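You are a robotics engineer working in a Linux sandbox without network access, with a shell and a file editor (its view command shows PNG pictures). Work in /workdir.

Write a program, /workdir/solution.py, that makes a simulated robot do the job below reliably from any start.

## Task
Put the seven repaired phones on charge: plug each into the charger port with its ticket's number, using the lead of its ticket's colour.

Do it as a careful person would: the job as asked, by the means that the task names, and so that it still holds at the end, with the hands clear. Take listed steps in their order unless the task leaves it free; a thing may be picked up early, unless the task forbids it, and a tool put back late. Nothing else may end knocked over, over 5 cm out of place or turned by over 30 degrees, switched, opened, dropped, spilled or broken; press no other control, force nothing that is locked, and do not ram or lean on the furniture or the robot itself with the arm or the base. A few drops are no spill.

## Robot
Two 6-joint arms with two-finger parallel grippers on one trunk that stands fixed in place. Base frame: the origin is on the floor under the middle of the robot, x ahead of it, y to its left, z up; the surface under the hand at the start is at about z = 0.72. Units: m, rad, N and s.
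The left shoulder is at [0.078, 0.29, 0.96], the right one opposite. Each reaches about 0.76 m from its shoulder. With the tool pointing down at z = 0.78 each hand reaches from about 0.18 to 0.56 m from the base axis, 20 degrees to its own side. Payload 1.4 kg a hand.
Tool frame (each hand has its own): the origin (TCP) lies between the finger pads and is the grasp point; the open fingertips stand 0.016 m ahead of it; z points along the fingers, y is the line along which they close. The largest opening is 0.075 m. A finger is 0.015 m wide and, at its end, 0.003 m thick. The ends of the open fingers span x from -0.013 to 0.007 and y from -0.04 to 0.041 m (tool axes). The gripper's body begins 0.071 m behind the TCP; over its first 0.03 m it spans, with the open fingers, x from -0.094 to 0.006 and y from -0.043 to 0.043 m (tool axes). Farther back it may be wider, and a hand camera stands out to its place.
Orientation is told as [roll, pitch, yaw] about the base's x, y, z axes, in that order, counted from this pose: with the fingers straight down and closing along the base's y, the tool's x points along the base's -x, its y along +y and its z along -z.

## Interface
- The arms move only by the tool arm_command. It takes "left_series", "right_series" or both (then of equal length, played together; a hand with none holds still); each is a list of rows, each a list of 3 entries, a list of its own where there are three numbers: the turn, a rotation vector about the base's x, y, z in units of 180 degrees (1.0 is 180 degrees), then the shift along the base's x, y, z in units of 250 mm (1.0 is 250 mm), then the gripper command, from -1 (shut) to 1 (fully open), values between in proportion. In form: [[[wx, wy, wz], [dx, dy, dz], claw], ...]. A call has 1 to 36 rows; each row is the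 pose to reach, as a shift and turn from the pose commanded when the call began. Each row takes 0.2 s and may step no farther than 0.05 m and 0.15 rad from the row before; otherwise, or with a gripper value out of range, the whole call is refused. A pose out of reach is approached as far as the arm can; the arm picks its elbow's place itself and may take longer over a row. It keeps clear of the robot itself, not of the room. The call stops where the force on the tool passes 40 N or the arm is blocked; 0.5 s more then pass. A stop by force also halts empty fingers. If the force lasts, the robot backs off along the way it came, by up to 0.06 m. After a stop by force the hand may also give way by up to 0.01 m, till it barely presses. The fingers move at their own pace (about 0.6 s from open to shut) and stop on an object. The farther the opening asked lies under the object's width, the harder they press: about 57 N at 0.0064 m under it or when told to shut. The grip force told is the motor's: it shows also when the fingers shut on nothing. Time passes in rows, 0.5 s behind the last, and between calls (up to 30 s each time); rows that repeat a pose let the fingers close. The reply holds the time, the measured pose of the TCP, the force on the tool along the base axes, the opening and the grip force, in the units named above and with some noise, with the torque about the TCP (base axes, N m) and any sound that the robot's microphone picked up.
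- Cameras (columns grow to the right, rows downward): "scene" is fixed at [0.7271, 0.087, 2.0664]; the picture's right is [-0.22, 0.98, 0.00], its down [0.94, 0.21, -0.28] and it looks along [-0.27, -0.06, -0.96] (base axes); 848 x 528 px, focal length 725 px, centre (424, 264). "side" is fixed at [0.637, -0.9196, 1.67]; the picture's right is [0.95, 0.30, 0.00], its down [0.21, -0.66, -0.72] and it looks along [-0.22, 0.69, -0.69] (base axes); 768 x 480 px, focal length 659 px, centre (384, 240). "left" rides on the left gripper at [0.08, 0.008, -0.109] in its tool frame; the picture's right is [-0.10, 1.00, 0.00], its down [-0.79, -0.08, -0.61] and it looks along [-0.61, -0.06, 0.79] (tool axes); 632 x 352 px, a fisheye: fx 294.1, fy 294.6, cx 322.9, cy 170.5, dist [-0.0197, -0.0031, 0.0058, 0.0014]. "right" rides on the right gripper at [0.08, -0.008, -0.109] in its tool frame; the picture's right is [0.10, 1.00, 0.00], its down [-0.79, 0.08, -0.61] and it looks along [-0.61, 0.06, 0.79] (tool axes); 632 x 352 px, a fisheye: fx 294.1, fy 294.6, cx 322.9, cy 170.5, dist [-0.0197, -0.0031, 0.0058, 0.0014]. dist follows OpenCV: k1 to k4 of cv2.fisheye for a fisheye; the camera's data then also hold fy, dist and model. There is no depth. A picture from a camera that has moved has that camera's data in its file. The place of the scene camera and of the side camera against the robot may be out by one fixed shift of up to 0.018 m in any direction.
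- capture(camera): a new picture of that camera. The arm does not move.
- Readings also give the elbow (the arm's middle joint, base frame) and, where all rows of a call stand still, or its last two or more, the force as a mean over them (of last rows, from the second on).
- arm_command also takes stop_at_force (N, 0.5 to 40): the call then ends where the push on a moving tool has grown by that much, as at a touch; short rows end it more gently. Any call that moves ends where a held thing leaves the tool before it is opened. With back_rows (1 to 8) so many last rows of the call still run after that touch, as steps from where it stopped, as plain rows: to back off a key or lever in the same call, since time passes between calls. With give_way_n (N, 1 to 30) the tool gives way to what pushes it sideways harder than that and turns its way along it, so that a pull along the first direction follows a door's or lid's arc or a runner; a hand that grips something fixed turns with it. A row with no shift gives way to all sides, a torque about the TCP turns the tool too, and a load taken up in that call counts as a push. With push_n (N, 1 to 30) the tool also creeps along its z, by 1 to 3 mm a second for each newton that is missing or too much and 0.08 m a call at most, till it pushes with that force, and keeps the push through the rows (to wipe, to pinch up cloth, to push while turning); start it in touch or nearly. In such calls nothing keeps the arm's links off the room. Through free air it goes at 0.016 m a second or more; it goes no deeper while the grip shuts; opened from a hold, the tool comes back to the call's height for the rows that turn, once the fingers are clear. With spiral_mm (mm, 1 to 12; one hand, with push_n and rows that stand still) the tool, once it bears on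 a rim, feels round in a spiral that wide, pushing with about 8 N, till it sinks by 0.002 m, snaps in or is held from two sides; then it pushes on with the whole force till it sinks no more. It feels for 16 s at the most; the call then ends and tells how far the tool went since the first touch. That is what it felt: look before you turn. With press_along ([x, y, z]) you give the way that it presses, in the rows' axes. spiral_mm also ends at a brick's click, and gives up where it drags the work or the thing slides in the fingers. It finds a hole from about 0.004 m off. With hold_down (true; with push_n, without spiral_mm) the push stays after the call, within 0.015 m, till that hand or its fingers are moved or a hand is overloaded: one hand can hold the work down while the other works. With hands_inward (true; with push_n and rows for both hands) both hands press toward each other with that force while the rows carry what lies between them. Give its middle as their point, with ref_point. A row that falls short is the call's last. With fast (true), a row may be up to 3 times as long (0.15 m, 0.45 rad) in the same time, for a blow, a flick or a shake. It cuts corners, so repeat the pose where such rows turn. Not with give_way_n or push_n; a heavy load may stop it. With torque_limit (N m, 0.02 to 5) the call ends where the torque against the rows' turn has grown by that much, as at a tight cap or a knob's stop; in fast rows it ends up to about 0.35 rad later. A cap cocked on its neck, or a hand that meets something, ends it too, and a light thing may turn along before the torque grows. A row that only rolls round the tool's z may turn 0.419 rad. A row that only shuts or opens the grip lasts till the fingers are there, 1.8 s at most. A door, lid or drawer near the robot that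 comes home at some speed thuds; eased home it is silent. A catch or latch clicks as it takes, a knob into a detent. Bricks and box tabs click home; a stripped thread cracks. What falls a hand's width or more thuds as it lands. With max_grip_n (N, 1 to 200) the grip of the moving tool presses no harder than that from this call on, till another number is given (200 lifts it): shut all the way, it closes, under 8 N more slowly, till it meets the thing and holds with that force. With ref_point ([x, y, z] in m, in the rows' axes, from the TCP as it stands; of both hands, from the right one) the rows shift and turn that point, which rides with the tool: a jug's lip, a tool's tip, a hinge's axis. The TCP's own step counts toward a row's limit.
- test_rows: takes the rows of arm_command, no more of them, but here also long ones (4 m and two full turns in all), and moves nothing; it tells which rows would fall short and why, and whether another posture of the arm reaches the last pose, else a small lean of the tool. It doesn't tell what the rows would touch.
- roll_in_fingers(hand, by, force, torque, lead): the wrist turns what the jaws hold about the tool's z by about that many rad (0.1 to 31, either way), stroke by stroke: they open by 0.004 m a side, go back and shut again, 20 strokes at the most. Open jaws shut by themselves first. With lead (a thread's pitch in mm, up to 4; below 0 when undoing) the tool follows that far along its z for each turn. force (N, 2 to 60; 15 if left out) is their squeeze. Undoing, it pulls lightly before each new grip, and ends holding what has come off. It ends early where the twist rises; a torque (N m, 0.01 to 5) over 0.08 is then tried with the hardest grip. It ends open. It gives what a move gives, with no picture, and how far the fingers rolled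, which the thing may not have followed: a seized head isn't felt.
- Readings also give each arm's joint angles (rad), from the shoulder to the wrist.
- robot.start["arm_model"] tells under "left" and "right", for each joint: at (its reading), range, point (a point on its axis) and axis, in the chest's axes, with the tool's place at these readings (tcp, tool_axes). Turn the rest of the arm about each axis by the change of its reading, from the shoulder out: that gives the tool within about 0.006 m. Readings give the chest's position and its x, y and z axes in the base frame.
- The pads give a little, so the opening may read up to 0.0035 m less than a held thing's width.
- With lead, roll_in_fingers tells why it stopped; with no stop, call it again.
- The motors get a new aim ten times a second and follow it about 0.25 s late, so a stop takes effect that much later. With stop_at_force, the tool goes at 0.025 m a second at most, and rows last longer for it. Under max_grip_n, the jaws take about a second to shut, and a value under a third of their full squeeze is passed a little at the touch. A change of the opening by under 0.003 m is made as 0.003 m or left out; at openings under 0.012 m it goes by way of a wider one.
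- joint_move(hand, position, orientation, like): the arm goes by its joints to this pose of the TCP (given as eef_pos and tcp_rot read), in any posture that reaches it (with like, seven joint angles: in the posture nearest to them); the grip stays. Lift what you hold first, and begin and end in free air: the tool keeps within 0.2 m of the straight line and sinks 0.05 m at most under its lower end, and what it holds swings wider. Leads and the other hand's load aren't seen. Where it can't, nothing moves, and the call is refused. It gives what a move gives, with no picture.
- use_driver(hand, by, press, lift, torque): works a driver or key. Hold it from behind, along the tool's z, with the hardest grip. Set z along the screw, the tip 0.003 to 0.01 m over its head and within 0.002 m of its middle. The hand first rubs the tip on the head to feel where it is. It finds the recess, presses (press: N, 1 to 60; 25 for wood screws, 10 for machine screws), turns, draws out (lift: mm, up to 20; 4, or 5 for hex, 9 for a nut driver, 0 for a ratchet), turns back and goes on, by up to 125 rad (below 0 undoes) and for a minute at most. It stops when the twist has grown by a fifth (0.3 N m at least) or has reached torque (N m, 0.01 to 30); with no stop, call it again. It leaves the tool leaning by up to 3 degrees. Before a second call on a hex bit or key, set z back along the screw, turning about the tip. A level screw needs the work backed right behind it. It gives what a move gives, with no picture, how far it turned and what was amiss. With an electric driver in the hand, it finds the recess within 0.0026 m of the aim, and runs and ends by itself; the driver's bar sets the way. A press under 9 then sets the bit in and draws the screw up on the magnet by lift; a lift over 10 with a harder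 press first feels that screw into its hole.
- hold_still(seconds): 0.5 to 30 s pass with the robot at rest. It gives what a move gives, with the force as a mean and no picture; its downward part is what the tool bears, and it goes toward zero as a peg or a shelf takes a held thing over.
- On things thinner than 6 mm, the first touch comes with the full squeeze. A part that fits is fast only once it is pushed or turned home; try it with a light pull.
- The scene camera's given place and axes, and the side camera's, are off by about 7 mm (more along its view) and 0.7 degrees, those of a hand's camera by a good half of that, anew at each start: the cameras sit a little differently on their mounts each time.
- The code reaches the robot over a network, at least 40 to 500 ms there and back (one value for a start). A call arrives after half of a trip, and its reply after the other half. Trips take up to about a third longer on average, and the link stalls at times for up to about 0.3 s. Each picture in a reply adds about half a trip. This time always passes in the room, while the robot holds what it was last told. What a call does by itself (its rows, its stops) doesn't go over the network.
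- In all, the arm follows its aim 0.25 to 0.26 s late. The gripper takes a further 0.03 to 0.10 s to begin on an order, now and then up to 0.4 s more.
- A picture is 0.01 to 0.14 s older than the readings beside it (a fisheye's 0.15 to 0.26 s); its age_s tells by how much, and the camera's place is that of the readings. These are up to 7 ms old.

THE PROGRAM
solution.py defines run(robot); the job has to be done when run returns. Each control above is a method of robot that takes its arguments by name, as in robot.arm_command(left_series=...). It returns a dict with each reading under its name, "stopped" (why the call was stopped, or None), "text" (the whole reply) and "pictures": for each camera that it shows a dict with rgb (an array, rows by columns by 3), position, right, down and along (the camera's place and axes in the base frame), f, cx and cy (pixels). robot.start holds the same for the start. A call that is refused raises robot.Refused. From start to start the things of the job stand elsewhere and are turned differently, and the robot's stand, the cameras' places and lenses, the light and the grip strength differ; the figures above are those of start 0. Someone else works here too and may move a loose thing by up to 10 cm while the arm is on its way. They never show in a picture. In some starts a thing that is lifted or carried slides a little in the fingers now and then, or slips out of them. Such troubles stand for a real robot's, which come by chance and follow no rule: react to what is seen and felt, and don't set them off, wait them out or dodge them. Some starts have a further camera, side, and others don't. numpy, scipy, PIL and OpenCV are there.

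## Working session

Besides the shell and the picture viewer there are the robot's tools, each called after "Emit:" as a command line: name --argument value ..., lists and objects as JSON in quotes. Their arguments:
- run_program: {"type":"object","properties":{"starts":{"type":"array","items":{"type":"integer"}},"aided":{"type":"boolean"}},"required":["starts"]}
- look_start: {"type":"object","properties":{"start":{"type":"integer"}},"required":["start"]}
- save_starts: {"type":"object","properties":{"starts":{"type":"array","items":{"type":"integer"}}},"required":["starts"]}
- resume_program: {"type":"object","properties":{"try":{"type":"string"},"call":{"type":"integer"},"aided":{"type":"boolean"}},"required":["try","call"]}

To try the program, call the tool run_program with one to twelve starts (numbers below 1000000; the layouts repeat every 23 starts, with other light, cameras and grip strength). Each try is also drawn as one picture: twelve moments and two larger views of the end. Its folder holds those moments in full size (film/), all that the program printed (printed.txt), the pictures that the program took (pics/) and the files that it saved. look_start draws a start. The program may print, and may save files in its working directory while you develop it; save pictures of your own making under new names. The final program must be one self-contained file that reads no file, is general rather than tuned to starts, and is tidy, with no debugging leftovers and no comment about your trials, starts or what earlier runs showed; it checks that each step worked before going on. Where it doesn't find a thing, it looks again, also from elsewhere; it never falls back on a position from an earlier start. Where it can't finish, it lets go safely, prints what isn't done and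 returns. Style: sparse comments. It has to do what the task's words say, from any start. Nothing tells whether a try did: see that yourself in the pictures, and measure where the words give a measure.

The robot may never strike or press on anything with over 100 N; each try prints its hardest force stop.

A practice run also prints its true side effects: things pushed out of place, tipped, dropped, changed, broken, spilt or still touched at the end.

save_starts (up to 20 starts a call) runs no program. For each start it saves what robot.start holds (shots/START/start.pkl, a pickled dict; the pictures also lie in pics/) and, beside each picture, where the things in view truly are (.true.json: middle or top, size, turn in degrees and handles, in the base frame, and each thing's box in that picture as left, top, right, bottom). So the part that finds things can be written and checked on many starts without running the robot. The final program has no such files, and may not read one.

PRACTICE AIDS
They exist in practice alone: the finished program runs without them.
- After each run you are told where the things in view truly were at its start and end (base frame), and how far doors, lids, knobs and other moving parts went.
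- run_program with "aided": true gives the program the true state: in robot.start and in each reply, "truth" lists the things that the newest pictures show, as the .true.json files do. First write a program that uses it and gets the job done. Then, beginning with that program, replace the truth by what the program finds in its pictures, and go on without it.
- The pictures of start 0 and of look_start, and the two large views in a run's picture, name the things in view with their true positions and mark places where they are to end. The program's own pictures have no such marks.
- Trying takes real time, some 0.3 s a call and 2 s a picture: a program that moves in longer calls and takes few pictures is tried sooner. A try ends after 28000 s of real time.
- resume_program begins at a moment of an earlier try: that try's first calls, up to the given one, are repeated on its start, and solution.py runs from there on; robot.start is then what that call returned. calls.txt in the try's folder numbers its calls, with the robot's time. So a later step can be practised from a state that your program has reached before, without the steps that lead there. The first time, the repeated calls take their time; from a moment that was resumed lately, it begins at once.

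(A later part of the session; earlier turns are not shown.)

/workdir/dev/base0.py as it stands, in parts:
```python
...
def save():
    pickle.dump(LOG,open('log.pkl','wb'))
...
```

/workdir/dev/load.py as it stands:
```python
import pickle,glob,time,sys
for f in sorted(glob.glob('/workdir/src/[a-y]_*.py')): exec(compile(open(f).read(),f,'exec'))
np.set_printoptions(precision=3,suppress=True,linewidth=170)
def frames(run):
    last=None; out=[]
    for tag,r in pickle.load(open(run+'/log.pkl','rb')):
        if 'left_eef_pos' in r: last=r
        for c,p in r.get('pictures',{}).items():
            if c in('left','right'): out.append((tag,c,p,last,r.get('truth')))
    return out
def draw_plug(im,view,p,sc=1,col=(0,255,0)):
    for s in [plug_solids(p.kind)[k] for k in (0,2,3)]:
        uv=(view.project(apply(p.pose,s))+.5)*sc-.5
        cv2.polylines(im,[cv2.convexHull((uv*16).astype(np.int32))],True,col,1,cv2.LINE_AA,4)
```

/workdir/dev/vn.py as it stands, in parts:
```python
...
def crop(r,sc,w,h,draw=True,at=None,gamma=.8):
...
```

```bash
cd /workdir && sed -n 1,300p src/g_job.py
```

```text
# ---------------------------------------------------------------- looking and moving about

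LOOKOUTS = ((-0.07, 0.25, 0.21, 25), (-0.19, 0.30, 0.17, 15), (-0.19, 0.09, 0.17, 15))
FURTHER_LOOKOUTS = ((-0.12, 0.04, 0.15, 0), (-0.12, 0.18, 0.15, 0), (-0.12, 0.33, 0.15, 0),
                    (-0.2, 0.33, 0.2, -12), (-0.2, 0.1, 0.2, -12))
PARKING = {'left': 0.47, 'right': -0.43}


class Observer:
    """Moves the hands about and keeps the bench up to date with what their cameras show."""

    def __init__(self, robot):
        self.calibration = Calibration()
        self.arms = [Arm(robot, side, self.calibration) for side in SIDES]
        self.bench = Bench(self.arms)
        self.edges = rack_edges([0] * 7)

    def make_way(self, arm):
        for other in self.arms:
            park = hand(0.26, self.calibration.rack[1, 3] + PARKING[other.side], 0.98, lean=10)
            if other is not arm and norm(gap(park, other.reading)[3:]) > 0.03:
                way = shifted(other.reading, Z * max(0, 0.86 - other.reading[2, 3])), park
                other.play([other.chain.inverse(pose)[0] for pose in way], 0.04, rest=0)

    def follow(self, arm, route, goal, **pace):
        """To the goal by way of the route, as far as that is within reach and clear of the robot's body."""
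        cameras = [apply(self.calibration.rack @ pose, arm.mount[:3, 3]) for pose in route]
        route = [shifted(pose, X * max(0, BODY_FRONT - x) * (z < BODY_TOP)) for pose, (x, _, z) in zip(route, cameras)]
        arm.move(*(pose for pose in route if arm.solve(pose)[1] > 0), goal, **pace)

    def travel(self, arm, goal, height=TRAVEL_HEIGHT, **pace):
        start, end = (shifted(pose, Z * max(0, height - pose[2, 3])) for pose in (arm.pose, goal))
        way = gap(end, start)
        shares = np.linspace(0, 1, 7) if norm(way[3:5]) > 0.03 else []
        self.follow(arm, [nudged(start, share * way) for share in shares], goal, **pace)

    def look(self, arm):
        rgb, fingers = arm.picture(), finger_mask(arm.lens, arm.mount, arm.opening)
        hidden, expected = grown(fingers, 3), self.calibration.tool(arm) @ arm.mount
        bare = np.ones(len(self.edges.points), bool)
        for key in self.bench.seated:
            bare &= norm(self.edges.points - self.bench.ports[key], axis=1) > 0.015
        edges = Edges(*(column[bare] for column in self.edges))
        for spread, reach in (((0.008, 0.003), 6), ((0.03, 0.01), 16)):
            fit = track_rack(arm.lens, grey_of(rgb), expected, edges, hidden, spread, reach)
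            if fit.share > 0.5:
                self.calibration.update(arm, fit)
                arm.correction = gap(fit.pose @ inv(arm.mount), self.calibration.tool(arm))
                break
        view = View(arm.lens, rgb, arm.pose @ arm.mount, fingers)
        note('look', arm.side, fit.matched, fit.share, gap(fit.pose, expected) * 1e3, view=view, arm=arm)  #D
        return view

    def look_from(self, arm, x, y, z, lean):
        """A view from about there, or from as near as the arm gets."""
        self.make_way(arm)
        y = np.clip(y, arm.range[0] + 0.02, arm.range[1] - 0.02)
        poses = [hand(x + ahead, y, z, lean=lean) for ahead in np.arange(0, 0.15, 0.02)]
        arm.set_jaws(FULL_OPENING)
        with suppress(Trouble):
            self.travel(arm, next(filter(arm.can_reach, poses), poses[0]))
        return self.look(arm)

    def look_out(self, arm, lookout):
        x, y, z, lean = lookout
        return self.look_from(arm, x, 0.03 + SIDES[arm.side] * y, z, lean)

    def arm_for(self, y):
        return self.arms[bool(y + self.calibration.rack[1, 3] < 0)]

    def look_at_bights(self, y):
        return self.look_from(self.arm_for(y), -0.24, y, 0.17, -15)

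    def look_down_on(self, point):
        return self.look_from(self.arm_for(point[1]), min(point[0], 0) - 0.04, point[1], 0.11, 0)

    def locate_rack(self):
        for arm in self.arms:
            for x, y, z in ((0.38, 0.19, 0.93), (0.33, 0.12, 0.97), (0.43, 0.26, 0.95)):
                arm.play([arm.chain.inverse(hand(x, y * SIDES[arm.side], z))[0]])
                grey = grey_of(arm.picture())
                arm.find_mount()
                hidden = grown(finger_mask(arm.lens, arm.mount, arm.opening), 3)
                fit = find_rack(arm.lens, grey, arm.reading @ arm.mount, self.edges, hidden)
                note('rack', fit.matched, fit.share)  #D
                if fit.matched > 100 and fit.share > 0.65:
                    self.calibration.update(arm, fit)
                    break
            else:
                raise Trouble('the rack was not found')

    def survey(self):
        views, tickets = [], []
        for arm in self.arms:
            views += [self.look_out(arm, lookout) for lookout in LOOKOUTS]
            views += [self.look_at_bights(y) for y in (0.12, 0.33, -0.08, -0.28) if self.arm_for(y) is arm]
            arm.find_mount()
        for slot in range(7):
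            ticket = self.read_ticket(slot, views, tickets)
            tickets.append(ticket)
            self.bench.assign((ticket.colour, WIDE), charger_port(ticket.number))
            self.bench.assign((ticket.colour, NARROW), phone_port(slot))
        note('tickets', [(t.colour, int(t.number)) for t in tickets], 'rack', self.calibration.rack[:2, 3])  #D
        self.edges = rack_edges([ticket.skew for ticket in tickets])
        for colour in COLOURS:
            self.note_plugs(colour, views)
        for key in self.bench.ports:
            if key not in self.bench.loose:
                self.bench.guess(key, self.bench.place(twin(key)))
                self.search(key, 6)

    def read_ticket(self, slot, views, others):
        for x, z in ((-0.04, 0.15), (-0.08, 0.12), (-0.02, 0.19), (None, None)):
            readings = [ticket for ticket in (read_ticket(view, slot) for view in views) if ticket and all(
                ticket.colour != other.colour and ticket.number != other.number for other in others)]
            if readings:
                return max(readings, key=lambda ticket: ticket.clarity)
            if x is not None:
                views = [self.look_from(self.arm_for(PHONE_Y[slot]), x, PHONE_Y[slot], z, WORKING_LEAN)]
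        raise Trouble('a ticket could not be read')

    def sightings(self, colour, views):
        """The places where something like a loose plug of this colour shows, each with its fits and their weights."""
        bench, places = self.bench, []
        taken = [seated_pose(bench.ports[key], key[1])[:3, 3] for key in bench.seated if key[0] == colour]
        taken += [(arm.pose @ arm.held.pose)[:3, 3] for arm in self.arms if arm.held]
        for view in views:
            for fits in view.plugs(colour):
                best = min(fits, key=lambda plug: plug.misfit)
                point = best.pose[:3, 3]
                ray = view.pose[:3, 3] - point
                if (best.seen < 0.45 or ray[2] < 0.33 * norm(ray)
                        or any(norm(np.cross(seat - point, ray)) < 0.022 * norm(ray) for seat in taken)
                        or colour == 'white' and (ray[2] < 0.5 * norm(ray) or apply(self.calibration.rack, point)[0] < BODY_FRONT)):
                    continue
                place = next((place for place in places if norm(place[0][1][0].pose[:3, 3] - point) < 0.015), None)
                if place is None:
                    places.append(place := [])
                place.append((best.seen / (ray @ ray), fits))
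        return places

    def note_plugs(self, colour, views, leeway=0.04, reach=np.inf):
        """Updates where this lead's loose plugs lie; tells the kinds that were seen.

        A poor fit, as of a tilted plug, counts only within `leeway` of where that plug last was,
        and a good one within `reach`."""
        keys = [key for key in self.bench.loose_keys(colour) if not any(arm.held and arm.held[:2] == key for arm in self.arms)]
        places = self.sightings(colour, views) if keys else []
        merit, best = np.zeros((len(places), len(keys))), {}
        for (i, place), (k, key) in itertools.product(enumerate(places), enumerate(keys)):
            fits = [(weight * np.exp(-10 * fits[key[1] is NARROW].misfit), fits[key[1] is NARROW]) for weight, fits in place]
            best[i, k] = plug = max(fits, key=lambda fit: fit[0])[1]
            moved = norm(plug.pose[:2, 3] - self.bench.place(key))
            if plug.misfit < (0.55 if moved < leeway else 0.2) and moved < reach:
                merit[i, k] = sum(fit[0] for fit in fits) * (1 + closeness(moved, 0.03))
        seen = [best[pair] for pair in zip(*linear_sum_assignment(-merit)) if merit[pair] > 0]
        for plug in seen:
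            self.bench.loose[plug[:2]] = plug
            note('plug', colour, plug.kind.name, plug.pose[:2, 3], np.degrees(heading(plug.pose)), plug.misfit, plug.seen, len(places))  #D
        return [plug.kind for plug in seen]

    def search(self, key, looks):
        """Looks for a plug from more and more places, the nearest first; tells whether it was found."""
        (colour, kind), last = key, self.bench.place(key)
        lookouts = sorted(itertools.product(self.arms, LOOKOUTS + FURTHER_LOOKOUTS),
                          key=lambda item: abs(SIDES[item[0].side] * item[1][1] - last[1]))
        views = [self.look_down_on(last)]
        for arm, lookout in lookouts[:looks]:
            if kind in self.note_plugs(colour, views[-1:]):
                return True
            views.append(self.look_out(arm, lookout))
        return kind in self.note_plugs(colour, views, leeway=0.3)

    def how_far_out(self, view, key):
        """How far a plug stands out from its seat; infinite if it isn't at its port."""
        home = seated_pose(self.bench.ports[key], key[1])
        plug = view.fit_plug(*key, home, ((X * MM,), ()), close=True)
        note('seat', key[0], key[1].name, gap(plug.pose, home)[3:], plug.misfit, plug.seen)  #D
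        return home[0, 3] - plug.pose[0, 3] if plug.misfit < 0.35 else np.inf


# ---------------------------------------------------------------- handling one plug

SEEMING_TILT = np.radians(2.5)


class Handler(Observer):
    """Picks plugs up, carries them, lays them down and plugs them in."""

    def take(self, key, arms, careful):
        """Lifts a plug off the table; tells the arm, whether the plug sits fit for its port and whether a lead crossed it."""
        options = lambda: grips(arms, self.bench.loose[key], directions=(False,) if careful else (False, True))
        for _ in range(3):
            grip = next(options(), None)
            if grip is None:
                self.search(key, 2)
                if not any(options()):
                    raise Trouble('it lies out of reach')
            elif found := self.approach(key, grip):
                view, plug, crossed = found
                clutter, opening = opening_for(view, plug, grip)
                if careful and clutter > 0.1:
                    raise Trouble('a lead lies in the way')
                self.close_on(grip, plug, opening)
                if not 4.6 * MM < grip.arm.opening < WIDE.width + 0.8 * MM:
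                    raise Trouble('the fingers did not close on it alone')
                return grip.arm, self.take_up(plug, grip, crossed), crossed
        raise Trouble('it could not be made out')

    def approach(self, key, grip):
        """Brings the open fingers over a plug and looks at it closely; tells nothing if it doesn't lie as planned."""
        (colour, kind), arm = key, grip.arm
        note('== pick', colour, kind.name, arm.side, grip.lean, grip.backwards, True)  #D
        planned = self.bench.loose[key].pose
        self.make_way(arm)
        arm.set_jaws(kind.width + 14 * MM)
        hovers = [grip_pose(planned, kind, grip, along, 0.05) for along in (-0.03, -0.015, 0)]
        self.travel(arm, next(filter(arm.can_reach, hovers), hovers[-1]))
        overview = self.look(arm)
        if kind not in self.note_plugs(colour, [overview], reach=0.15):
            if not self.search(key, 4):
                raise Trouble('it was not found')
            return None
        pose = self.bench.loose[key].pose
        pose = pose @ flat(0, 0, 0, np.pi * (pose[:3, 0] @ planned[:3, 0] < -0.85))
        change = gap(pose, planned)
        if norm(change[3:]) > 0.035 or abs(change[2]) > 0.5 or not can_work_at(arm, grip_pose(pose, kind, grip)):
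            return None
        self.travel(arm, grip_pose(pose, kind, grip, lift=0.018), 0.05)
        view = self.look(arm)
        plug, reverse = (view.fit_plug(colour, kind, pose @ flat(0, 0, 0, yaw), close=True) for yaw in (0, np.pi))
        crossed = max(view.crossed(plug), overview.crossed(self.bench.loose[key]))
        note('close', plug.misfit, reverse.misfit, plug.seen, 'crossed', crossed)  #D
        if plug.misfit > min(0.55, 1.5 * reverse.misfit + 0.02):
            self.bench.loose[key] = min(plug, reverse, key=lambda fit: fit.misfit)
            return None
        return view, plug, crossed > 12

    def close_on(self, grip, thing, opening):
        arm = grip.arm
        if abs(opening - arm.opening) > 3 * MM:
            arm.work_jaws(opening)
        sag = arm.force[2], round((arm.commanded - arm.reading)[2, 3] * 2e3, 1)  #D
        arm.play([arm.aim_for(grip_pose(thing.pose, thing.kind, grip, -arm.overreach, -3 * MM))], stride=0.006)
        note('down', gap(arm.pose, grip_pose(thing.pose, thing.kind, grip)) * 1e3, 'F', arm.force[2], 'sag', sag)  #D
        arm.work_jaws(0)
        note('width', arm.opening * 1e3)  #D

    def take_up(self, plug, grip, crossed):
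        """Measures how the plug sits in the fingers and lifts it; tells whether it sits fit for its port."""
        arm, kind = grip.arm, plug.kind
        lying = centred(inv(arm.pose) @ plug.pose)
        view = self.look(arm)
        height, guess = fingertip_height(arm.pose), arm.pose @ lying
        guess = flat(*guess[:2, 3], kind.height / 2 + (height if height < 1.8 * MM else 0), heading(guess))
        plug = view.fit_plug(plug.colour, kind, guess, ((guess[:3, 0] * MM,), ()), close=True)
        inset = apply(inv(plug.pose) @ arm.pose, FINGER_TIP)[0] + kind.length / 2
        arm.held = plug._replace(pose=centred(inv(arm.pose) @ (plug.pose if plug.misfit < 0.35 else guess)))
        note('held', height * 1e3, inset * 1e3, gap(plug.pose, guess)[3:], plug.misfit, plug.seen, arm.overreach * 1e3)  #D
        square = grip[1:] == (WORKING_LEAN, False) and plug.misfit < 0.35 and abs(arm.opening - kind.width) < 1.3 * MM
        arm.overreach = np.clip(arm.overreach + 0.5 * square * (inset - INSET), -2 * MM, 5 * MM)
        fit = square and -3 * MM < inset < (6.2 if kind is WIDE else 9) * MM
        arm.squeeze = FIRM if fit and not crossed else GENTLE
        self.lift(arm, -0.035 * crossed * guess[:3, 0])
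        arm.squeeze = FIRM if fit else GENTLE
        return fit

    def lift(self, arm, draw):
        """Draws what is held out from under other leads, then raises it."""
        route = [pose for pose in (shifted(arm.pose, Z * 3 * MM + draw * share) for share in (0, 0.5, 1))
                 if can_work_at(arm, pose)] or [arm.pose]
        arm.move(*route, shifted(route[-1], Z * (CARRY_HEIGHT - route[-1][2, 3])), stride=0.012, rest=0)

    def take_by_cable(self, key, skip):
        """Takes a lead by its cable, near a plug that can't be gripped; tells the arm."""
        colour, kind = key
        point = apply(self.bench.loose[key].pose, -0.03 * X)[:2]
        anchors = [self.bench.ports[twin(key)]] if twin(key) in self.bench.seated else []
        strands = [strand for strand in self.look_down_on(point).strands(colour, point)
                   if all(norm(strand.pose[:3, 3] - anchor) > 0.11 for anchor in anchors)]
        arms = sorted(self.arms, key=lambda arm: arm is not self.arm_for(point[1]))
        choices = ((strand, grip) for strand in strands[3 * skip:] or strands for grip in grips(arms, strand, (12, 0, -10, 25)))
        strand, grip = next(choices, (None, None))
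        if strand is None:
            self.search(key, 16)
            raise Trouble('no bare stretch of its cable was found')
        arm = grip.arm
        note('== cable', colour, kind.name, arm.side, grip.lean, grip.backwards, strand.pose[:2, 3], strand.distance, len(strands))  #D
        self.make_way(arm)
        arm.set_jaws(14 * MM)
        self.travel(arm, grip_pose(strand.pose, CABLE, grip, lift=0.03))
        changes = [gap(seen.pose, strand.pose) for seen in self.look(arm).strands(colour, strand.pose[:2, 3])]
        change = min(changes, key=lambda change: norm(change[3:]), default=np.ones(6))
        if norm(change[3:]) < 0.02:
            strand = strand._replace(pose=nudged(strand.pose, np.r_[0, 0, np.arctan(np.tan(change[2])), change[3:]]))
        self.close_on(grip, strand, 14 * MM)
        if not 0.5 * MM < arm.opening < 7.5 * MM:
            raise Trouble('the fingers did not close on its cable alone')
```

```bash
cd /workdir && sed -n 300,570p src/g_job.py; cat src/z_main.py
```

```text
            raise Trouble('the fingers did not close on its cable alone')
        end = strand.pose @ flat(np.clip(strand.distance + 0.03, 0.03, 0.06), 0, 1.5 * MM)
        arm.held = Plug(colour, kind, inv(arm.pose) @ end, 0.0, 0.0)
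        self.lift(arm, -0.045 * end[:3, 0])
        return arm

    def press_home(self, key, out):
        """Grips a plug that stands `out` from its seat and pushes it in."""
        (_, kind), port, arm = key, self.bench.ports[key], self.bench.inserters[key][0]
        note('== press', key[0], kind.name, out)  #D
        tool = shifted(grip_at_port(arm, kind, port), -X * out)
        self.make_way(arm)
        arm.set_jaws(kind.width + 8 * MM)
        self.travel(arm, shifted(tool, Z * 0.025))
        self.look(arm)
        arm.move(tool, stride=0.006)
        arm.work_jaws(0)
        note('width', arm.opening * 1e3)  #D
        if abs(arm.opening - kind.width) > 1.3 * MM:
            raise Trouble('the fingers did not close on it alone')
        arm.held = Plug(*key, centred(inv(arm.pose) @ shifted(seated_pose(port, kind), -X * out)), 0.0, 0.0)
        arm.squeeze = FIRM
        Insertion(arm, port).push_home(-np.inf)
        self.leave_seated(arm)

    def carry(self, arm, goal, top):
        self.follow(arm, arch(arm, goal, self.bench.place(twin(arm.held[:2])), top), goal @ inv(arm.held.pose), ease=3)

    def hang_over(self, arm, spot, aside, goal):
        """Lifts the whole lead clear of the others and lets it down at the spot; the held plug ends at the goal."""
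        up, down = ascent(arm), descent(arm, spot, aside)
        arm.move(*up, ease=6, rest=0)
        across = [shifted(down[0], Y * (y - down[0][1, 3])) for y in np.linspace(up[-1][1, 3], down[0][1, 3], 5)[1:-1]]
        arm.move(*(aloft(arm, pose, HANGING_HEIGHT) for pose in across), down[0], ease=7, rest=12)
        self.follow(arm, down, goal @ inv(arm.held.pose), stride=0.024, ease=5)

    def hang_at_phone(self, arm):
        """Lets the lead down at its phone, and again if its wide plug lands where a narrow end will run over it."""
        key, aside = arm.held[:2], ASIDE[NARROW]
        spot = self.standoff(key)
        room = min([0.12] + [y - spot[1, 3] for y in PHONE_Y if y > spot[1, 3] + 0.01])
        lookouts = [frame((x, spot[1, 3], 0.06), turn(Y * 0.26)) for x in (-0.085, -0.07, -0.055)]
        lookout = next((pose for pose in lookouts if arm.can_reach(pose @ inv(arm.held.pose))), lookouts[-1])
        for _ in range(3):
            self.hang_over(arm, spot, aside, lookout)
            if arm.opening < 0.4 * MM:
                raise Trouble('it left the fingers')
            if self.note_plugs(key[0], [self.look(arm)]):
                ends = apply(self.bench.loose[twin(key)].pose, np.outer([-0.012, 0.02], X))[:, 1] - spot[1, 3]
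                note('landed', ends, aside)  #D
                if ends.min() > 0.014 and ends.max() < room - 0.022:
                    break
                aside += np.clip(0.5 * (0.036 - ends.mean()), -0.015, 0.015)
        self.follow(arm, [shifted(spot, Z * 0.015 - X * 0.01) @ inv(arm.held.pose)], spot @ inv(arm.held.pose), stride=0.015)

    def look_over(self, arm, spot):
        """Two views of a spot, from either side, with the plug in hand; tells also whether a lead hangs in the grip."""
        views, clinging = [], []
        for side in sorted((1, -1), key=lambda side: side * (spot[1, 3] - arm.pose[1, 3])):
            tools = [shifted(spot, Z * 0.045 + Y * side * y) @ inv(arm.held.pose) for y in (0.025, 0)]
            self.travel(arm, next(filter(arm.can_reach, tools), tools[-1]), CARRY_HEIGHT)
            views.append(self.look(arm))
            clinging.append(views[-1].crossed(arm.held._replace(pose=arm.pose @ arm.held.pose)))
        note('cling', np.array(clinging))  #D
        self.note_plugs(arm.held.colour, views, reach=0.2)
        return views, min(clinging) > 15

    def set_down(self, arm, spots, views):
        """Lays the held plug on the spot that is clearest in the views."""
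        held, spot = arm.held, clearest(spots, arm, views)
        note('put', spot[:2, 3], np.degrees(heading(spot)))  #D
        tool = spot @ inv(held.pose)
        self.travel(arm, shifted(tool, Z * 0.012), CARRY_HEIGHT, rest=0)
        arm.play([arm.aim_for(shifted(tool, -Z * MM))], stride=0.006)
        self.bench.loose[held[:2]] = held._replace(pose=spot)
        self.let_go(arm, 14 * MM)

    def let_go(self, arm, spare):
        arm.held = None
        arm.work_jaws(min(arm.opening + spare, FULL_OPENING))
        here = arm.pose
        if here[2, 3] < 0.1:
            back = -0.025 * X * (here[0, 3] > -0.06)
            self.follow(arm, [shifted(here, Z * 0.02 + back / 5)], shifted(here, Z * max(0.03, 0.075 - here[2, 3]) + back),
                        stride=0.015)

    def check_hold(self, arm, view):
        """Follows a small slide or tilt of the plug in the fingers."""
        held = arm.held
        guess = arm.pose @ held.pose
        across = np.cross(guess[:3, 3] - view.pose[:3, 3], guess[:3, 1])
        shifts = (across / norm(across) * MM,)
        plug = view.fit_plug(held.colour, held.kind, guess, (shifts, ()), close=True)
        tilted = view.fit_plug(held.colour, held.kind, guess, (shifts, (guess[:3, 1] / 20,)), close=True)
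        tilt = gap(tilted.pose, guess)[:3] @ guess[:3, 1] - SEEMING_TILT
        note('hold', arm.opening, gap(plug.pose, guess)[3:], plug.misfit, plug.seen, gap(tilted.pose, guess)[3:], 'pitch', np.degrees(tilt), tilted.misfit)  #D
        if held.colour == 'white':
            tilt = max(tilt, 0)
        if abs(tilt) > np.radians(3.5):
            plug = tilted._replace(pose=nudged(tilted.pose, np.r_[-SEEMING_TILT * guess[:3, 1], 0, 0, 0]))
        slide = norm(gap(plug.pose, guess)[3:])
        if plug.misfit > 0.4 or slide > 4 * MM or not -8 < np.degrees(tilt) < 14:
            raise Trouble('it slid in the fingers')
        if slide > 0.6 * MM or abs(tilt) > np.radians(3.5):
            arm.held = plug._replace(pose=centred(inv(arm.pose) @ plug.pose))

    def standoff(self, key):
        return frame(self.bench.ports[key] - X * STANDOFF - tip_of(key[1]))

    def plug_in(self, arm):
        key = arm.held[:2]
        for _ in range(2):
            view = self.look(arm)
            self.check_hold(arm, view)
            with suppress(Missed):
                Insertion(arm, view.find_port(self.bench.ports[key], key[1])).run()
                return self.leave_seated(arm)
        raise Trouble('it would not go into its port')

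    def leave_seated(self, arm):
        arm.play([arm.joints], rest=0)
        self.bench.seat(arm.held[:2])
        self.let_go(arm, 8 * MM)

    def recover(self):
        """Lays down what is still held and lifts the hands clear."""
        for arm in self.arms:
            held, place = arm.held, (arm.pose @ arm.held.pose)[:2, 3] if arm.held else None
            if held:
                self.bench.guess(held[:2], place)
                with suppress(Trouble):
                    if arm.opening > 0.4 * MM:
                        arm.move(shifted(arm.pose, X * min(0, -0.05 - place[0])), stride=0.01, rest=0)
                        anchored = twin(held[:2]) in self.bench.seated
                        spots = self.bench.resting_spots(arm, self.bench.beside(held[:2]) if anchored else place[1])
                        spot = clearest(spots, arm)
                        self.carry(arm, shifted(spot, Z * 0.045), 0)
                        self.set_down(arm, spots, self.look_over(arm, spot)[0])
            if arm.held or arm.pose[2, 3] < 0.05:
                with suppress(Trouble):
                    self.let_go(arm, 10 * MM)
                for key in self.bench.loose_keys(held.colour) if held else ():
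                    self.search(key, 4)


# ---------------------------------------------------------------- the job

MOST_TURNS, MOST_TURNS_PER_LEAD, INSPECTIONS = 70, 24, 3
SEATED_WITHIN = 4 * MM


class Job(Handler):
    def __init__(self, robot):
        super().__init__(robot)
        self.turns, self.setbacks = Counter(), Counter()

    def shift(self, arm, fit, lane):
        """Moves the held lead to a lane; if that is by its phone and the grip allows, it is plugged in there."""
        bench, key = self.bench, arm.held[:2]
        if not can_hang(arm, lane, 0.01):
            lane = bench.free_lanes([bench.lie(colour) for colour in COLOURS if colour != key[0]], [arm])[0][1]
        side = -1 if key[1] is NARROW else 1
        bench.guess(twin(key), (RESTING_X, lane - side * SPACING / 2))
        bench.detours[key[0]] += lane != bench.home(key[0])
        if fit and key[1] is NARROW and lane == bench.home(key[0]) and arm in bench.inserters[key]:
            self.hang_at_phone(arm)
            self.plug_in(arm)
        else:
            spots = bench.resting_spots(arm, lane + side * SPACING / 2)
            spot = clearest(spots, arm)
            self.hang_over(arm, spot, ASIDE[key[1]], shifted(spot, Z * 0.045))
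            self.set_down(arm, spots, self.look_over(arm, spot)[0])

    def sort(self, colour, lane):
        """Moves a loose lead. After each setback it is taken in another way."""
        bench, setbacks = self.bench, self.setbacks[colour]
        ends, way = bench.loose_keys(colour), setbacks % 6
        arms = sorted(self.arms, key=lambda arm: -SIDES[arm.side] * (lane + self.calibration.rack[1, 3]))
        source = bench.place(ends[0])
        if way % 3 == 2:
            arm, fit = self.take_by_cable(ends[way // 3], setbacks // 6), False
        else:
            key, movers = ends[way % 3], [arm for arm in arms if can_hang(arm, lane)]
            arm, fit, _ = self.take(key, movers if any(grips(movers, bench.loose[key])) else arms, careful=way < 2)
        self.setbacks[colour] = 0
        self.shift(arm, fit, lane)
        near = [other for other in COLOURS if (lie := bench.lie(other)).loose and lie.low - 0.17 < source[1] < lie.high + 0.17]
        for other in near:
            self.setbacks[other] = 0
        if near:
            view = self.look_from(self.arm_for(source[1]), -0.19, source[1], 0.17, 15)
            for other in near:
                self.note_plugs(other, [view], reach=0.15)

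    def finish(self, colour):
        """Plugs in the second end of a lead. After each setback it is taken in another way."""
        key, = self.bench.loose_keys(colour)
        way, inserters = self.setbacks[colour] % 3, self.bench.inserters[key]
        if way == 2:
            arm, fit, crossed = self.take_by_cable(key, self.setbacks[colour] // 3), False, False
        else:
            arm, fit, crossed = self.take(key, inserters + [arm for arm in self.arms if arm not in inserters], False)
        self.setbacks[colour] = 0
        if crossed or not fit or arm not in inserters:
            spots = self.bench.resting_spots(arm, self.bench.beside(key), arm if arm in inserters else inserters[0])
            spot = clearest(spots, arm)
            if abs(spot[1, 3] - arm.pose[1, 3]) > 0.1:
                self.carry(arm, shifted(spot, Z * 0.045), 0)
            views, hooked = self.look_over(arm, spot)
            # A lead that is caught in the grip would drag its phone along.
            if hooked or not fit or arm not in inserters:
                return self.set_down(arm, spots, views)
        self.carry(arm, self.standoff(key), 0.2)
        self.plug_in(arm)

    def take_turn(self, colours):
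        """Sorts loose leads first. Then the leads are finished from the charger outward, so none covers a plug."""
        loose = {colour: 0.15 * self.setbacks[colour] for colour in colours if self.bench.lie(colour).loose}
        inmost = min(colours, key=lambda colour: abs(self.bench.ports[colour, NARROW][1]))
        colour, lane = self.bench.next_shift(loose) if loose else (inmost, None)
        note('#### turn', colour, lane, self.setbacks[colour], loose and [(c[0], round(float(y), 2)) for c, y in self.bench.whole[1]])  #D
        self.turns[colour] += 1
        try:
            self.sort(colour, lane) if loose else self.finish(colour)
        except Trouble as trouble:
            note('!! TROUBLE', colour, '-', trouble)  #D
            self.setbacks[colour] += 1
            self.recover()

    def inspect(self):
        """Looks at every plug that was put in; tells whether all of them are still seated."""
        view, all_seated = None, True
        for key in sorted(self.bench.seated, key=lambda key: self.bench.ports[key][1]):
            port = self.bench.ports[key]
            out = self.how_far_out(view, key) if view and abs(view.pose[1, 3] - port[1]) < 0.09 else np.inf
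            for x, y, z in ((-0.06, 0.03, 0.11), (-0.04, 0, 0.08), (-0.03, -0.02, 0.12)):
                if out > SEATED_WITHIN:
                    view = self.look_from(self.arm_for(port[1]), x, port[1] + y, z, WORKING_LEAN)
                    out = min(out, self.how_far_out(view, key))
            if out > SEATED_WITHIN:
                note('== unseated', key[0], key[1].name, out)  #D
                view, all_seated = None, False
                self.bench.guess(key, port[:2] - (0.06, 0))
                if out < key[1].shell + 3 * MM:
                    with suppress(Trouble):
                        self.press_home(key, out)
                    self.recover()
        return all_seated

    def unfinished(self):
        return [colour for colour in COLOURS if self.bench.loose_keys(colour)
                and self.turns[colour] < MOST_TURNS_PER_LEAD and self.turns.total() < MOST_TURNS]

    def work(self):
        self.locate_rack()
        self.survey()
        for _ in range(INSPECTIONS):
            while colours := self.unfinished():
                self.take_turn(colours)
            if self.inspect():
                break
        self.make_way(None)


def run(robot):
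    job = Job(robot)
    try:
        job.work()
    except (Trouble, robot.Refused) as trouble:
        print('Stopped early: %s.' % trouble)
        with suppress(robot.Refused):
            job.recover()
    for colour, kind in itertools.product(COLOURS, KINDS):
        if (colour, kind) not in job.bench.seated:
            print('Not done: the %s plug of the %s lead is not in its port.' % (kind.name, colour))
```

View /workdir/start0/pics/000_scene.png

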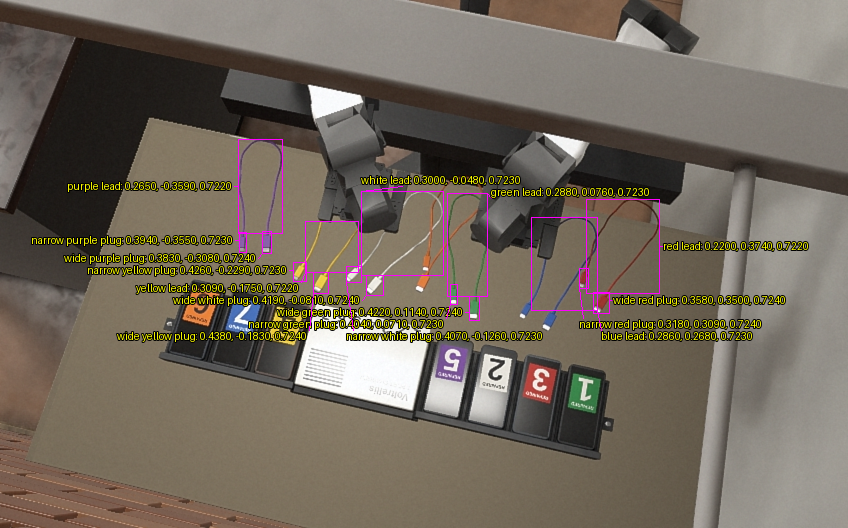

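```bash
cd /workdir && ls dev runs && cat dev/ed.py dev/sm.py dev/ov.py dev/ov4.py dev/r2.py dev/p.sh; nproc
```

```text
dev:
all011.pkl
am0.py
ba0.py
ba1.pkl
ba1.py
base0.py
base1.py
build.sh
c1.py
cmpfit.py
cross.py
d1.py
ed.py
em0.py
em1.py
f1.py
f2.pkl
f2.py
fing.py
geo.py
hi.py
kin.py
land.py
load.py
lock0.py
locks.pkl
mont.py
o1.py
ov.py
ov2.py
ov3.py
ov4.py
p.sh
p1.pkl
p1.py
p2.py
p3.py
p4.py
pl.py
probe_main.py
q1.py
r2.py
r3.py
racks.pkl
raw.py
reach.py
rk.py
rk2.py
s1.py
sd.py
shots.py
shr.py
sm.py
so.py
so2.pkl
so2.py
st.py
t1.py
t2.py
t3.py
t4.py
tail.py
top.py
top2.py
tr.py
traces.pkl
trk.py
tt.py
vn.py
w1.py
w2.pkl
w2.py
x1.py
x2.py
x3.py
x4.py
x5.py
zoom.py

runs:
003_start0
004_start0
005_start0
006_start0
007_start0
008_start0
009_start0
010_start0
011_start0
011_start1
011_start10
011_start11
011_start2
011_start3
011_start4
011_start5
011_start6
011_start7
011_start8
011_start9
012_start0
012_start10
012_start5
013_start0
014_start0
015_start0
015_start10
015_start5
016_start0
017_start0
017_start1
017_start2
017_start3
017_start4
017_start7
018_start0
018_start1
018_start2
018_start3
019_start1
020_start14
021_start0
021_start1
021_start2
021_start6
022_start0
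022_start1
022_start2
022_start6
023_start0
023_start1
023_start2
023_start3
023_start4
023_start6
024_start28
024_start30
024_start31
024_start32
025_start30
025_start33
025_start34
025_start35
025_start36
025_start37
026_start1
026_start22
026_start30
026_start33
026_start34
026_start35
026_start37
026_start6
027_start1
027_start30
027_start33
027_start34
027_start35
027_start37
def sub(f,a,b):
    f='/workdir/src/'+f; s=open(f).read(); assert s.count(a)==1,(f,a,s.count(a)); open(f,'w').write(s.replace(a,b))
def between(f,a,b,new):
    f='/workdir/src/'+f; s=open(f).read(); assert s.count(a)==1,(f,a,s.count(a)); i=s.index(a); j=s.index(b,i+1) if b else len(s); open(f,'w').write(s[:i]+new+s[j:])
# compact story of a run: sm.py [from-to] runs...
import sys,re
lo,hi=0,1e9
SH={'a lead lies in the way':'WAY','it was not found':'NOTFOUND','the fingers did not close on it alone':'ALONE','it slid in the fingers':'SLID','it would not go into its port':'NOGO','the fingers did not close on its cable alone':'CALONE','it left the fingers':'LEFT','it could not be made out':'UNCLEAR','it lies out of reach':'REACH'}
for run in sys.argv[1:]:
    if not run.startswith('runs'): lo,hi=map(int,run.split('-')); continue
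    out='# '+run
    for l in open(run+'/notes.txt'):
        l=l.strip(); w=l.split(); n=int(w[0])
        if not lo<=n<=hi: continue
        if w[1]=='####': out+=' | %d %s%s'%(n,w[3][0].upper(),'' if w[4]=='None' else '@%d'%round(float(w[4])*100))
        elif w[1]=='==':
            if w[2]=='pick': out+=' %s%s'%(w[4][0],w[5][0])+('' if w[6]=='25' else 'L'+w[6])+('b' if w[7]=='True' else '')+('' if w[8]=='True' else 'x')
            else: out+=' %d:%s-%s%s'%(n,w[2].upper(),w[3][0].upper(),w[4][0])
        elif w[1]=='landed': v=re.findall(r'-?\d+\.?\d*',l[l.index('['):l.index(']')]); out+='[%d]'%((float(v[0])+float(v[1]))/2)
        elif w[1]=='close': out+='X'*(float(w[-1])>12)
        elif w[1]=='cling': v=re.findall(r'-?\d+\.?\d*',l[l.index('['):l.index(']')]); out+='H'*(min(map(float,v))>15)
        elif w[1]=='try': out+='.'
        elif w[1]=='astray': out+='(astray)'
        elif w[1]=='!!': t=' '.join(w[5:]); out+='!'+SH.get(t,t)
        elif w[1]=='STOP': out+='(STOP%d %s)'%(n,l.split(':')[1][:30] if ':' in l else l[-40:])
        elif w[1]=='heard:': out+='+' if 'snap' in l else '<'+' '.join(w[2:])+'>'
        elif w[1]=='put': v=re.findall(r'-?\d+\.?\d*',l[l.index('['):l.index(']')]); out+='>%d,%d'%(float(v[0])/10,round(float(v[1])/10))
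    print(out+' END %d'%n)
exec(open('/workdir/dev/vn.py').read().split("if __name__")[0])
def note(*a,**k): pass
def views(run): return {c:view_of(r) for c,r in views_of(run).items()}
def topdown(vs,cell=0.002):
    y,x=np.meshgrid(np.arange(0.56,-0.48,-cell),np.arange(0.02,-0.36,-cell)); P=np.dstack([x,y,0*x+0.002])
    best=np.zeros(x.shape); im=np.zeros(x.shape+(3,))
    for v in vs:
        ray=v.pose[:3,3]-P; w=(v.at(v.open,P)>.99)*ray[...,2]/norm(ray,axis=2)**3
        m=w>best; im[m]=v.at(v.rgb,P)[m]; best[m]=w[m]
    return im[...,::-1].astype(np.uint8)
if __name__=='__main__':
    ims=[]
    for s in (30,33,34,35,37,1):
        run='runs/027_start%d'%s; V=views(run); ims.append(topdown(V.values(),0.0016))
        print(s,[l.split()[0]+':'+l.split()[3]+'/'+l.split()[4][:4] for l in open(run+'/notes.txt') if ' look ' in l])
    cv2.imwrite('v/a.png',tile(ims,2))
exec(open('dev/ov.py').read().split("if __name__=='__main__':\n    ims")[0])
COL=dict(green=(0,200,0),yellow=(0,255,255),orange=(0,128,255),red=(0,0,255),purple=(255,0,200),blue=(255,100,0),white=(255,255,255))
ims=[]; out={}
for s in (30,33,34,35,37,1):
    V=list(views('runs/027_start%d'%s).values()); im=np.zeros((160,525,3),np.uint8); t=time.time()
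    for c in COLOURS:
        p=trace(c,V); out[s,c]=p; im[(-p[:,0]/0.002).round().astype(int),((0.56-p[:,1])/0.002).round().astype(int)]=COL[c]
    ims.append(im); print('%.1f'%(time.time()-t))
pickle.dump(out,open('dev/traces.pkl','wb')); cv2.imwrite('v/a.png',tile(ims,2))
exec(open('dev/load.py').read())
def note(*a,**k): pass
class R: pass
R.start=pickle.load(open('shots/0/start.pkl','rb'))
racks=pickle.load(open('dev/racks.pkl','rb'))
def setup(k):
    c=Calibration(); c.state[:4]=racks[k]; return c,[Arm(R,s,c) for s in SIDES]
if __name__=='__main__':
  print(R.start['arm_model']['left']['range'])
  for k in (6,14,18,7,4,12,20,5):
    c,arms=setup(k); print('layout',k,racks[k])
    for a in arms:
      print('  ',a.side,' '.join('%d:'%n+'/'.join('%.2f'%a.solve(shifted(grip_pose(seated_pose(charger_port(n),WIDE),WIDE,Grip(a,lean,False)),Z*0.027+X*0.015))[1] for lean in (12,25,35)) for n in ((1,2,3,5) if a.side=='left' else (1,7))))
  c,arms=setup(14)
  for x in (-0.085,-0.12):
   for y in np.arange(0.06,0.33,0.03):
    print(x,'%.2f'%y,''.join('#' if can_work_at(arms[1],grip_pose(flat(x,y,0,np.radians(w)),WIDE,Grip(arms[1],25,False))) else '.' for w in range(-90,91,10)),''.join('#' if can_work_at(arms[0],grip_pose(flat(x,y,0,np.radians(w)),WIDE,Grip(arms[0],25,False))) else '.' for w in range(-90,91,10)))
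#!/bin/bash
# p.sh run from to [colour]
awk -v a=$2 -v b=$3 '$1>=a && $1<=b' /workdir/runs/$1/notes.txt | grep -v -E ' (look|clutter|port) ' | awk -v c="$4" '$2!="plug" || $3==c' | sed -E 's/\[\(.*//; s/ +/ /g; s/([0-9]\.[0-9][0-9])[0-9]+/\1/g' | cut -c1-150; echo
2
```

```bash
cd /workdir && python3 dev/sm.py runs/025_* ; python3 dev/sm.py runs/024_start31; cat dev/vn.py dev/raw.py; ls runs/025_start36 runs/025_start36/film
```

```text
# runs/025_start30 | 24 R@34 nl[8][18].+ | 52 G@42 nl[15].+ | 75 W@12 nr>-7,10 | 97 Y@-14 nr[4][16][31].+ | 128 B@-22 nr[23].+ | 152 W@26 nl[3].+ | 183 P@18 nr nr nr!UNCLEAR | 196 P@18 wr>-6,20 | 216 O@-30 nr[10][11][5].+ | 245 P@18 nl[13][22].+ | 271 Y wr wr wr!UNCLEAR | 280 Y wr!SLID>-6,-11 | 303 Y wr wrb wr!UNCLEAR | 309 Y 311:CABLE-Yw>-11,-8 | 324 Y wr wr wr!UNCLEAR | 330 Y wr wr(STOP340  the held thing left the tool;)!the right arm was stopped on its way | 344 Y 346:CABLE-Yw>-13,-12 | 359 Y wr wr wr!UNCLEAR | 381 Y wr wr wr!UNCLEAR | 403 Y 405:CABLE-Yw>-13,-11 | 418 Y wr wr wr!UNCLEAR | 428 Y wrX>-8,-6 | 445 Y wr>-8,-7 | 461 Y wr>-8,-7 | 478 Y wr>-8,-7 | 495 Y wr>-8,-7 | 512 Y wr>-8,-7 | 529 Y wr>-8,-7 | 546 Y wr>-8,-7 | 563 Y wr>-8,-7 | 580 Y wrX>-8,-6 | 597 Y wr>-8,-7 | 613 Y wr END 620
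# runs/025_start33 | 18 R@34 nl[8][17]...+ | 48 G@42 nl[11][3][9].+ | 79 P@10 nr>-5,8 | 101 O@-30 nr[25].+ | 124 P@18 nl.+ | 156 B@7 nl>-7,5 | 175 W@26 nlX!WAY | 181 W@26 wl>-8,28 | 203 Y@-14 nr[6][22].+ | 228 B@-22 nr[21].+ | 249 W@26 nl[29]..+ | 272 Y wr.+ | 290 P wl.+ | 308 B wr.+ | 326 W wlX<pop>.+ | 348 O wr.+ | 366 R wl.+ | 384 G wl.+ 417:UNSEATED-Wn | 419 W nl nr nl!UNCLEAR | 432 W nl nl!UNCLEAR | 444 W 446:CABLE-Wn!CALONE | 452 W nl nl!UNCLEAR | 464 W nr nl<pop>(astray)......!NOGO>-8,1 | 500 W nlX!ALONE | 509 W 512:CABLE-Wn!CALONE | 518 W nl nl nlXH>-8,1 | 543 W nl nl nl!UNCLEAR | 553 W nr nlX!SLIDH>-8,1 | 581 W nlH>-8,1 | 597 W nlH>-8,1 | 613 W nl END 620
# runs/025_start34 | 18 R@34 nl[8][19].+ | 46 G@42 nl[44].+ | 69 B@19 nl nlX!WAY | 79 Y@-14 nr[1][20].+ | 107 B@19 wl>-8,22 | 129 B@-22 nr.+ | 162 P@18 nr>-6,15 | 183 O@-30 nr[32].+ | 206 W@26 nl[7][16][27].+ | 236 P@18 nl[6][20].+ | 261 Y wr.+ | 279 P wr.+ | 296 B wr wr.+ | 315 W wl.+ | 335 O wr wrX............!NOGO>-8,-28 | 393 O wrX<pop>.+ | 414 R wl>-7,35 | 432 R wl.+ | 449 G wl.+ 475:UNSEATED-Bn | 486 B nr nrbXH>-8,-10 | 505 B nr nrbXH>-8,-10 | 523 B nr>-8,-13 | 539 B nr>-5,-13 | 555 B nrH>-7,-13 | 571 B nr>-5,-13 | 587 B nr>-5,-13 | 603 B nr>-8,-13 | 619 B nr END 619
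# runs/025_start35 | 18 B@-40 nrL0X>-8,-44 | 42 R@34 nl[13][22].+ | 67 G@42 nl[20].+ | 90 W@19 nr>-5,17 | 112 W@26 nl.+ | 144 P@18 nrL-10>-8,14 | 168 Y@-14 nr[9][26].+ | 193 B@-22 nr[13][26].+ | 218 O@-30 nr[8][28].+ | 246 P@18 nl[12][21]............!NOGO>-8,14 | 299 P@18 wl>-6,20 | 321 P@18 nl[10][17].+ | 346 Y wrL12H>-8,-11 | 363 Y wr>-8,-11 | 379 Y wr.+ | 396 P wrL12>-8,18 | 413 P wr.+ | 430 B wrL12>-8,-19 | 446 B wr.+ | 463 W wr wlL12X>-6,25 | 482 W wr.+ | 503 O wrL12>-9,-28 | 519 O wr.+ | 536 R wl wl.+ | 556 G wl............!NOGO>-8,46 | 605 G wl. END 620
# runs/025_start36 | 18 O@-40 nr>-7,-42 | 39 B@9 nl>-6,7 | 61 R@34 nl[9][18].+ | 88 G@42 nl[-2][7][7].+ | 119 W@26 nr>-8,-5 | 141 W@26 nl[8][18].+ | 170 P@-1 nr>-8,-4 | 191 Y@-14 nr[14].+ | 214 O@-30 nr[7][9].+ | 243 B@-22 nrX[0][23].+ | 272 P@18 nl[7][17].+ | 297 Y wr wrX.+ | 321 P wr.+ | 338 B wr.+ | 355 W wl.+ | 373 O wr.+ | 391 R wl.+ | 409 G wl.+ END 440
# runs/025_start37 | 18 Y@-14 nr[3][22].+ | 45 B@-22 nrX!WAY | 51 B@-22 wr>-7,-19 | 74 R@34 nl[3][17].....+ | 109 G@42 nl[14][1][4].+ | 140 P@18 nr[5][20].+ | 169 B@-22 nr[8][21].+ | 196 O@-30 nr[3][23].+ | 223 W@2 nr nr nr!UNCLEAR | 233 W@2 wrX>-8,5 | 254 W@26 nl[39].+ | 276 Y wrH>-7,-11 | 293 Y wr.+ | 310 P wr.+ | 328 B wr...+ | 347 W wrX.+ | 368 O wr.+ | 385 R wl>-8,24 | 403 R wr wlX>-10,23 | 424 R wr wlX>-9,24 | 444 R wr wlX>-9,24 | 464 R wr wlX>-9,24 | 484 R wr wlX>-9,24 | 504 R wr wlX>-8,24 | 524 R wr wlX>-9,24 | 544 R wr wlX>-8,24 | 564 R wr wlX>-9,24 | 584 R wr wlH>-8,24 | 604 R wr wl>-8,24 END 620
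# runs/024_start31 | 18 R@34 nl[15][45].+ | 44 G@42 nl[21].+ | 67 B@12 nl>-13,11 | 84 W@26 nl[27].+ | 108 Y@-14 nr[73].+ | 130 B@-22 nr[68][14][38].......+ | 170 P@-3 nr>-5,-5 | 187 O@-30 nr[75][16][23].+ | 217 P@18 nl[68][-9][22].+ | 244 Y wr.+ | 262 P wl!WAY | 269 P wl>-8,18 | 284 P wl....+ | 307 B wr wr.+ | 327 W wl.+ | 346 O wr.+ | 364 R wl wl.+ | 384 G wl wl.+ END 416
# vn.py run out scale cols w h calls...   : crops of looks round the fingertips with the model drawn in
import sys,json
exec(open('/workdir/dev/load.py').read())
def lens_of(run,side):
    j=json.load(open(run+'/pics/000_%s.json'%side)); j['rgb']=np.zeros((352,632,3),np.uint8); return Lens(j)
def views_of(run):
    L={s:lens_of(run,s) for s in SIDES}; out={}
    for r in pickle.load(open(run+'/notes.pkl','rb')):
        if 'jpg' in r:
            r['rgb']=cv2.imdecode(r['jpg'],1); r['lens']=L[r['side']]; out[r['call']]=r
    return out
def view_of(r): return View(r['lens'],r['rgb'],r['pose'],finger_mask(r['lens'],r['mount'],r['opening']))
KN={'wide':WIDE,'narrow':NARROW}
def crop(r,sc,w,h,draw=True,at=None,gamma=.8):
    lens=r['lens']; c=lens.project(r['mount'],MM*np.array([-8,0,26.])) if at is None else at
    x0,y0=int(np.clip(c[0]-w/2,0,632-w)),int(np.clip(c[1]-h/2,0,352-h))
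    im=cv2.resize(r['rgb'][y0:y0+h,x0:x0+w,::-1].copy(),None,fx=sc,fy=sc,interpolation=cv2.INTER_CUBIC)
    im=(255*(im/255.)**gamma).astype(np.uint8)
    P=lambda p:((lens.project(r['pose'],p)-[x0,y0]+.5)*sc-.5)
    if draw:
        if r['held']:
            tool=r['pose']@inv(r['mount']); k=KN[r['held'][1]]
            for s in [plug_solids(k)[i] for i in (1,3)]:
                cv2.polylines(im,[cv2.convexHull((P(apply(tool@r['held'][2],s))*16).astype(np.int32))],True,(255,0,255),1,cv2.LINE_AA,4)
        for k in range(7):
            for m,a,b in ((charger_port(k+1),6.75,2.87),(phone_port(k),4.3,1.2)):
                cv2.polylines(im,[(P(m+MM*np.array([(0,a,b),(0,-a,b),(0,-a,-b),(0,a,-b)]))*16).astype(np.int32)],True,(0,255,0),1,cv2.LINE_AA,4)
    cv2.putText(im,str(r['call']),(3,14),0,.5,(0,255,255),1)
    return im
def tile(ims,cols):
    while len(ims)%cols: ims.append(ims[0]*0)
    return np.vstack([np.hstack(ims[k:k+cols]) for k in range(0,len(ims),cols)])
if __name__=='__main__':
    out,sc,cols,w,h=sys.argv[1],float(sys.argv[2]),int(sys.argv[3]),int(sys.argv[4]),int(sys.argv[5]); ims=[]
    for a in sys.argv[6:]:
        if a.startswith('runs'): V=views_of(a); continue
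        ims.append(crop(V[min(V,key=lambda k:abs(k-.1-int(a.rstrip('n'))))],sc,w,h,not a.endswith('n')))
    cv2.imwrite(out,tile(ims,cols))
# raw.py out cols scale run calls... : whole looks, turned so that the rack is on top
import sys
exec(open('/workdir/dev/vn.py').read().split("if __name__")[0])
ims=[]
for a in sys.argv[4:]:
    if a.startswith('runs'): V=views_of(a); continue
    c=min(V,key=lambda k:abs(k-int(a))); im=cv2.resize(V[c]['rgb'][290::-1,-40:40:-1,::-1].copy(),None,fx=float(sys.argv[3]),fy=float(sys.argv[3]),interpolation=cv2.INTER_AREA)
    cv2.putText(im,str(c),(3,14),0,.5,(0,255,255),1); ims.append(im)
cv2.imwrite(sys.argv[1],tile(ims,int(sys.argv[2])))
runs/025_start36:
calls.txt
film
film.png
notes.pkl
notes.txt
pics
printed.txt
solution.py

runs/025_start36/film:
00_0s.png
01_45s.png
02_82s.png
03_122s.png
04_187s.png
05_269s.png
06_435s.png
07_605s.png
08_799s.png
09_938s.png
10_1097s.png
11_1224s.png
```

```bash
cd /workdir && python3 - <<'E'
from PIL import Image
im=Image.open('runs/025_start36/film.png'); print(im.size)
w,h=im.size
im.crop((0,int(h*0.58),w,h)).save('v/a.png')
E
cat runs/025_start36/printed.txt | head -20; cat dev/load.py dev/land.py | head -60
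```

```text
(1280, 1000)
real 1250 s
import pickle,glob,time,sys
for f in sorted(glob.glob('/workdir/src/[a-y]_*.py')): exec(compile(open(f).read(),f,'exec'))
np.set_printoptions(precision=3,suppress=True,linewidth=170)
def frames(run):
    last=None; out=[]
    for tag,r in pickle.load(open(run+'/log.pkl','rb')):
        if 'left_eef_pos' in r: last=r
        for c,p in r.get('pictures',{}).items():
            if c in('left','right'): out.append((tag,c,p,last,r.get('truth')))
    return out
def draw_plug(im,view,p,sc=1,col=(0,255,0)):
    for s in [plug_solids(p.kind)[k] for k in (0,2,3)]:
        uv=(view.project(apply(p.pose,s))+.5)*sc-.5
        cv2.polylines(im,[cv2.convexHull((uv*16).astype(np.int32))],True,col,1,cv2.LINE_AA,4)
# where the far plug lay when next seen after a lead was let down
import sys,re
PY=dict(green=.402,red=.3203,white=.2387,purple=.157,yellow=-.157,blue=-.2387,orange=-.3203)
for run in sys.argv[1:]:
    pend={}; out=[]; turn=None
    for l in open(run+'/notes.txt'):
        w=l.split()
        if w[1]=='####': turn=dict(c=w[3],sort=w[4]!='None',n=int(w[0]))
        elif w[1]=='==' and turn: turn.update(kind=w[4],side=w[5][0],how=w[2])
        elif w[1]=='put' and turn['sort']: v=re.findall(r'-?\d+\.?\d*',l.split('[')[1]); pend[turn['c']]=(turn,float(v[1]),'put')
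        elif w[1]=='heard:' and 'snap' in l and turn['sort']: pend[turn['c']]=(turn,PY[turn['c']]*1e3,'IN')
        elif w[1]=='plug' and w[2] in pend and w[3]!=pend[w[2]][0]['kind']:
            t,y,how=pend.pop(w[2]); v=[float(x) for x in re.findall(r'-?\d+\.?\d*',l.split('[')[1])]
            out.append('%d%s%s%s@%d:%s x%d y%+d h%d'%(t['n'],t['c'][0].upper(),t['kind'][0] if t['how']=='pick' else 'C',t['side'],y/10,how,v[0],v[1]-y,v[2]))
    print(run[5:],' | '.join(out))
```

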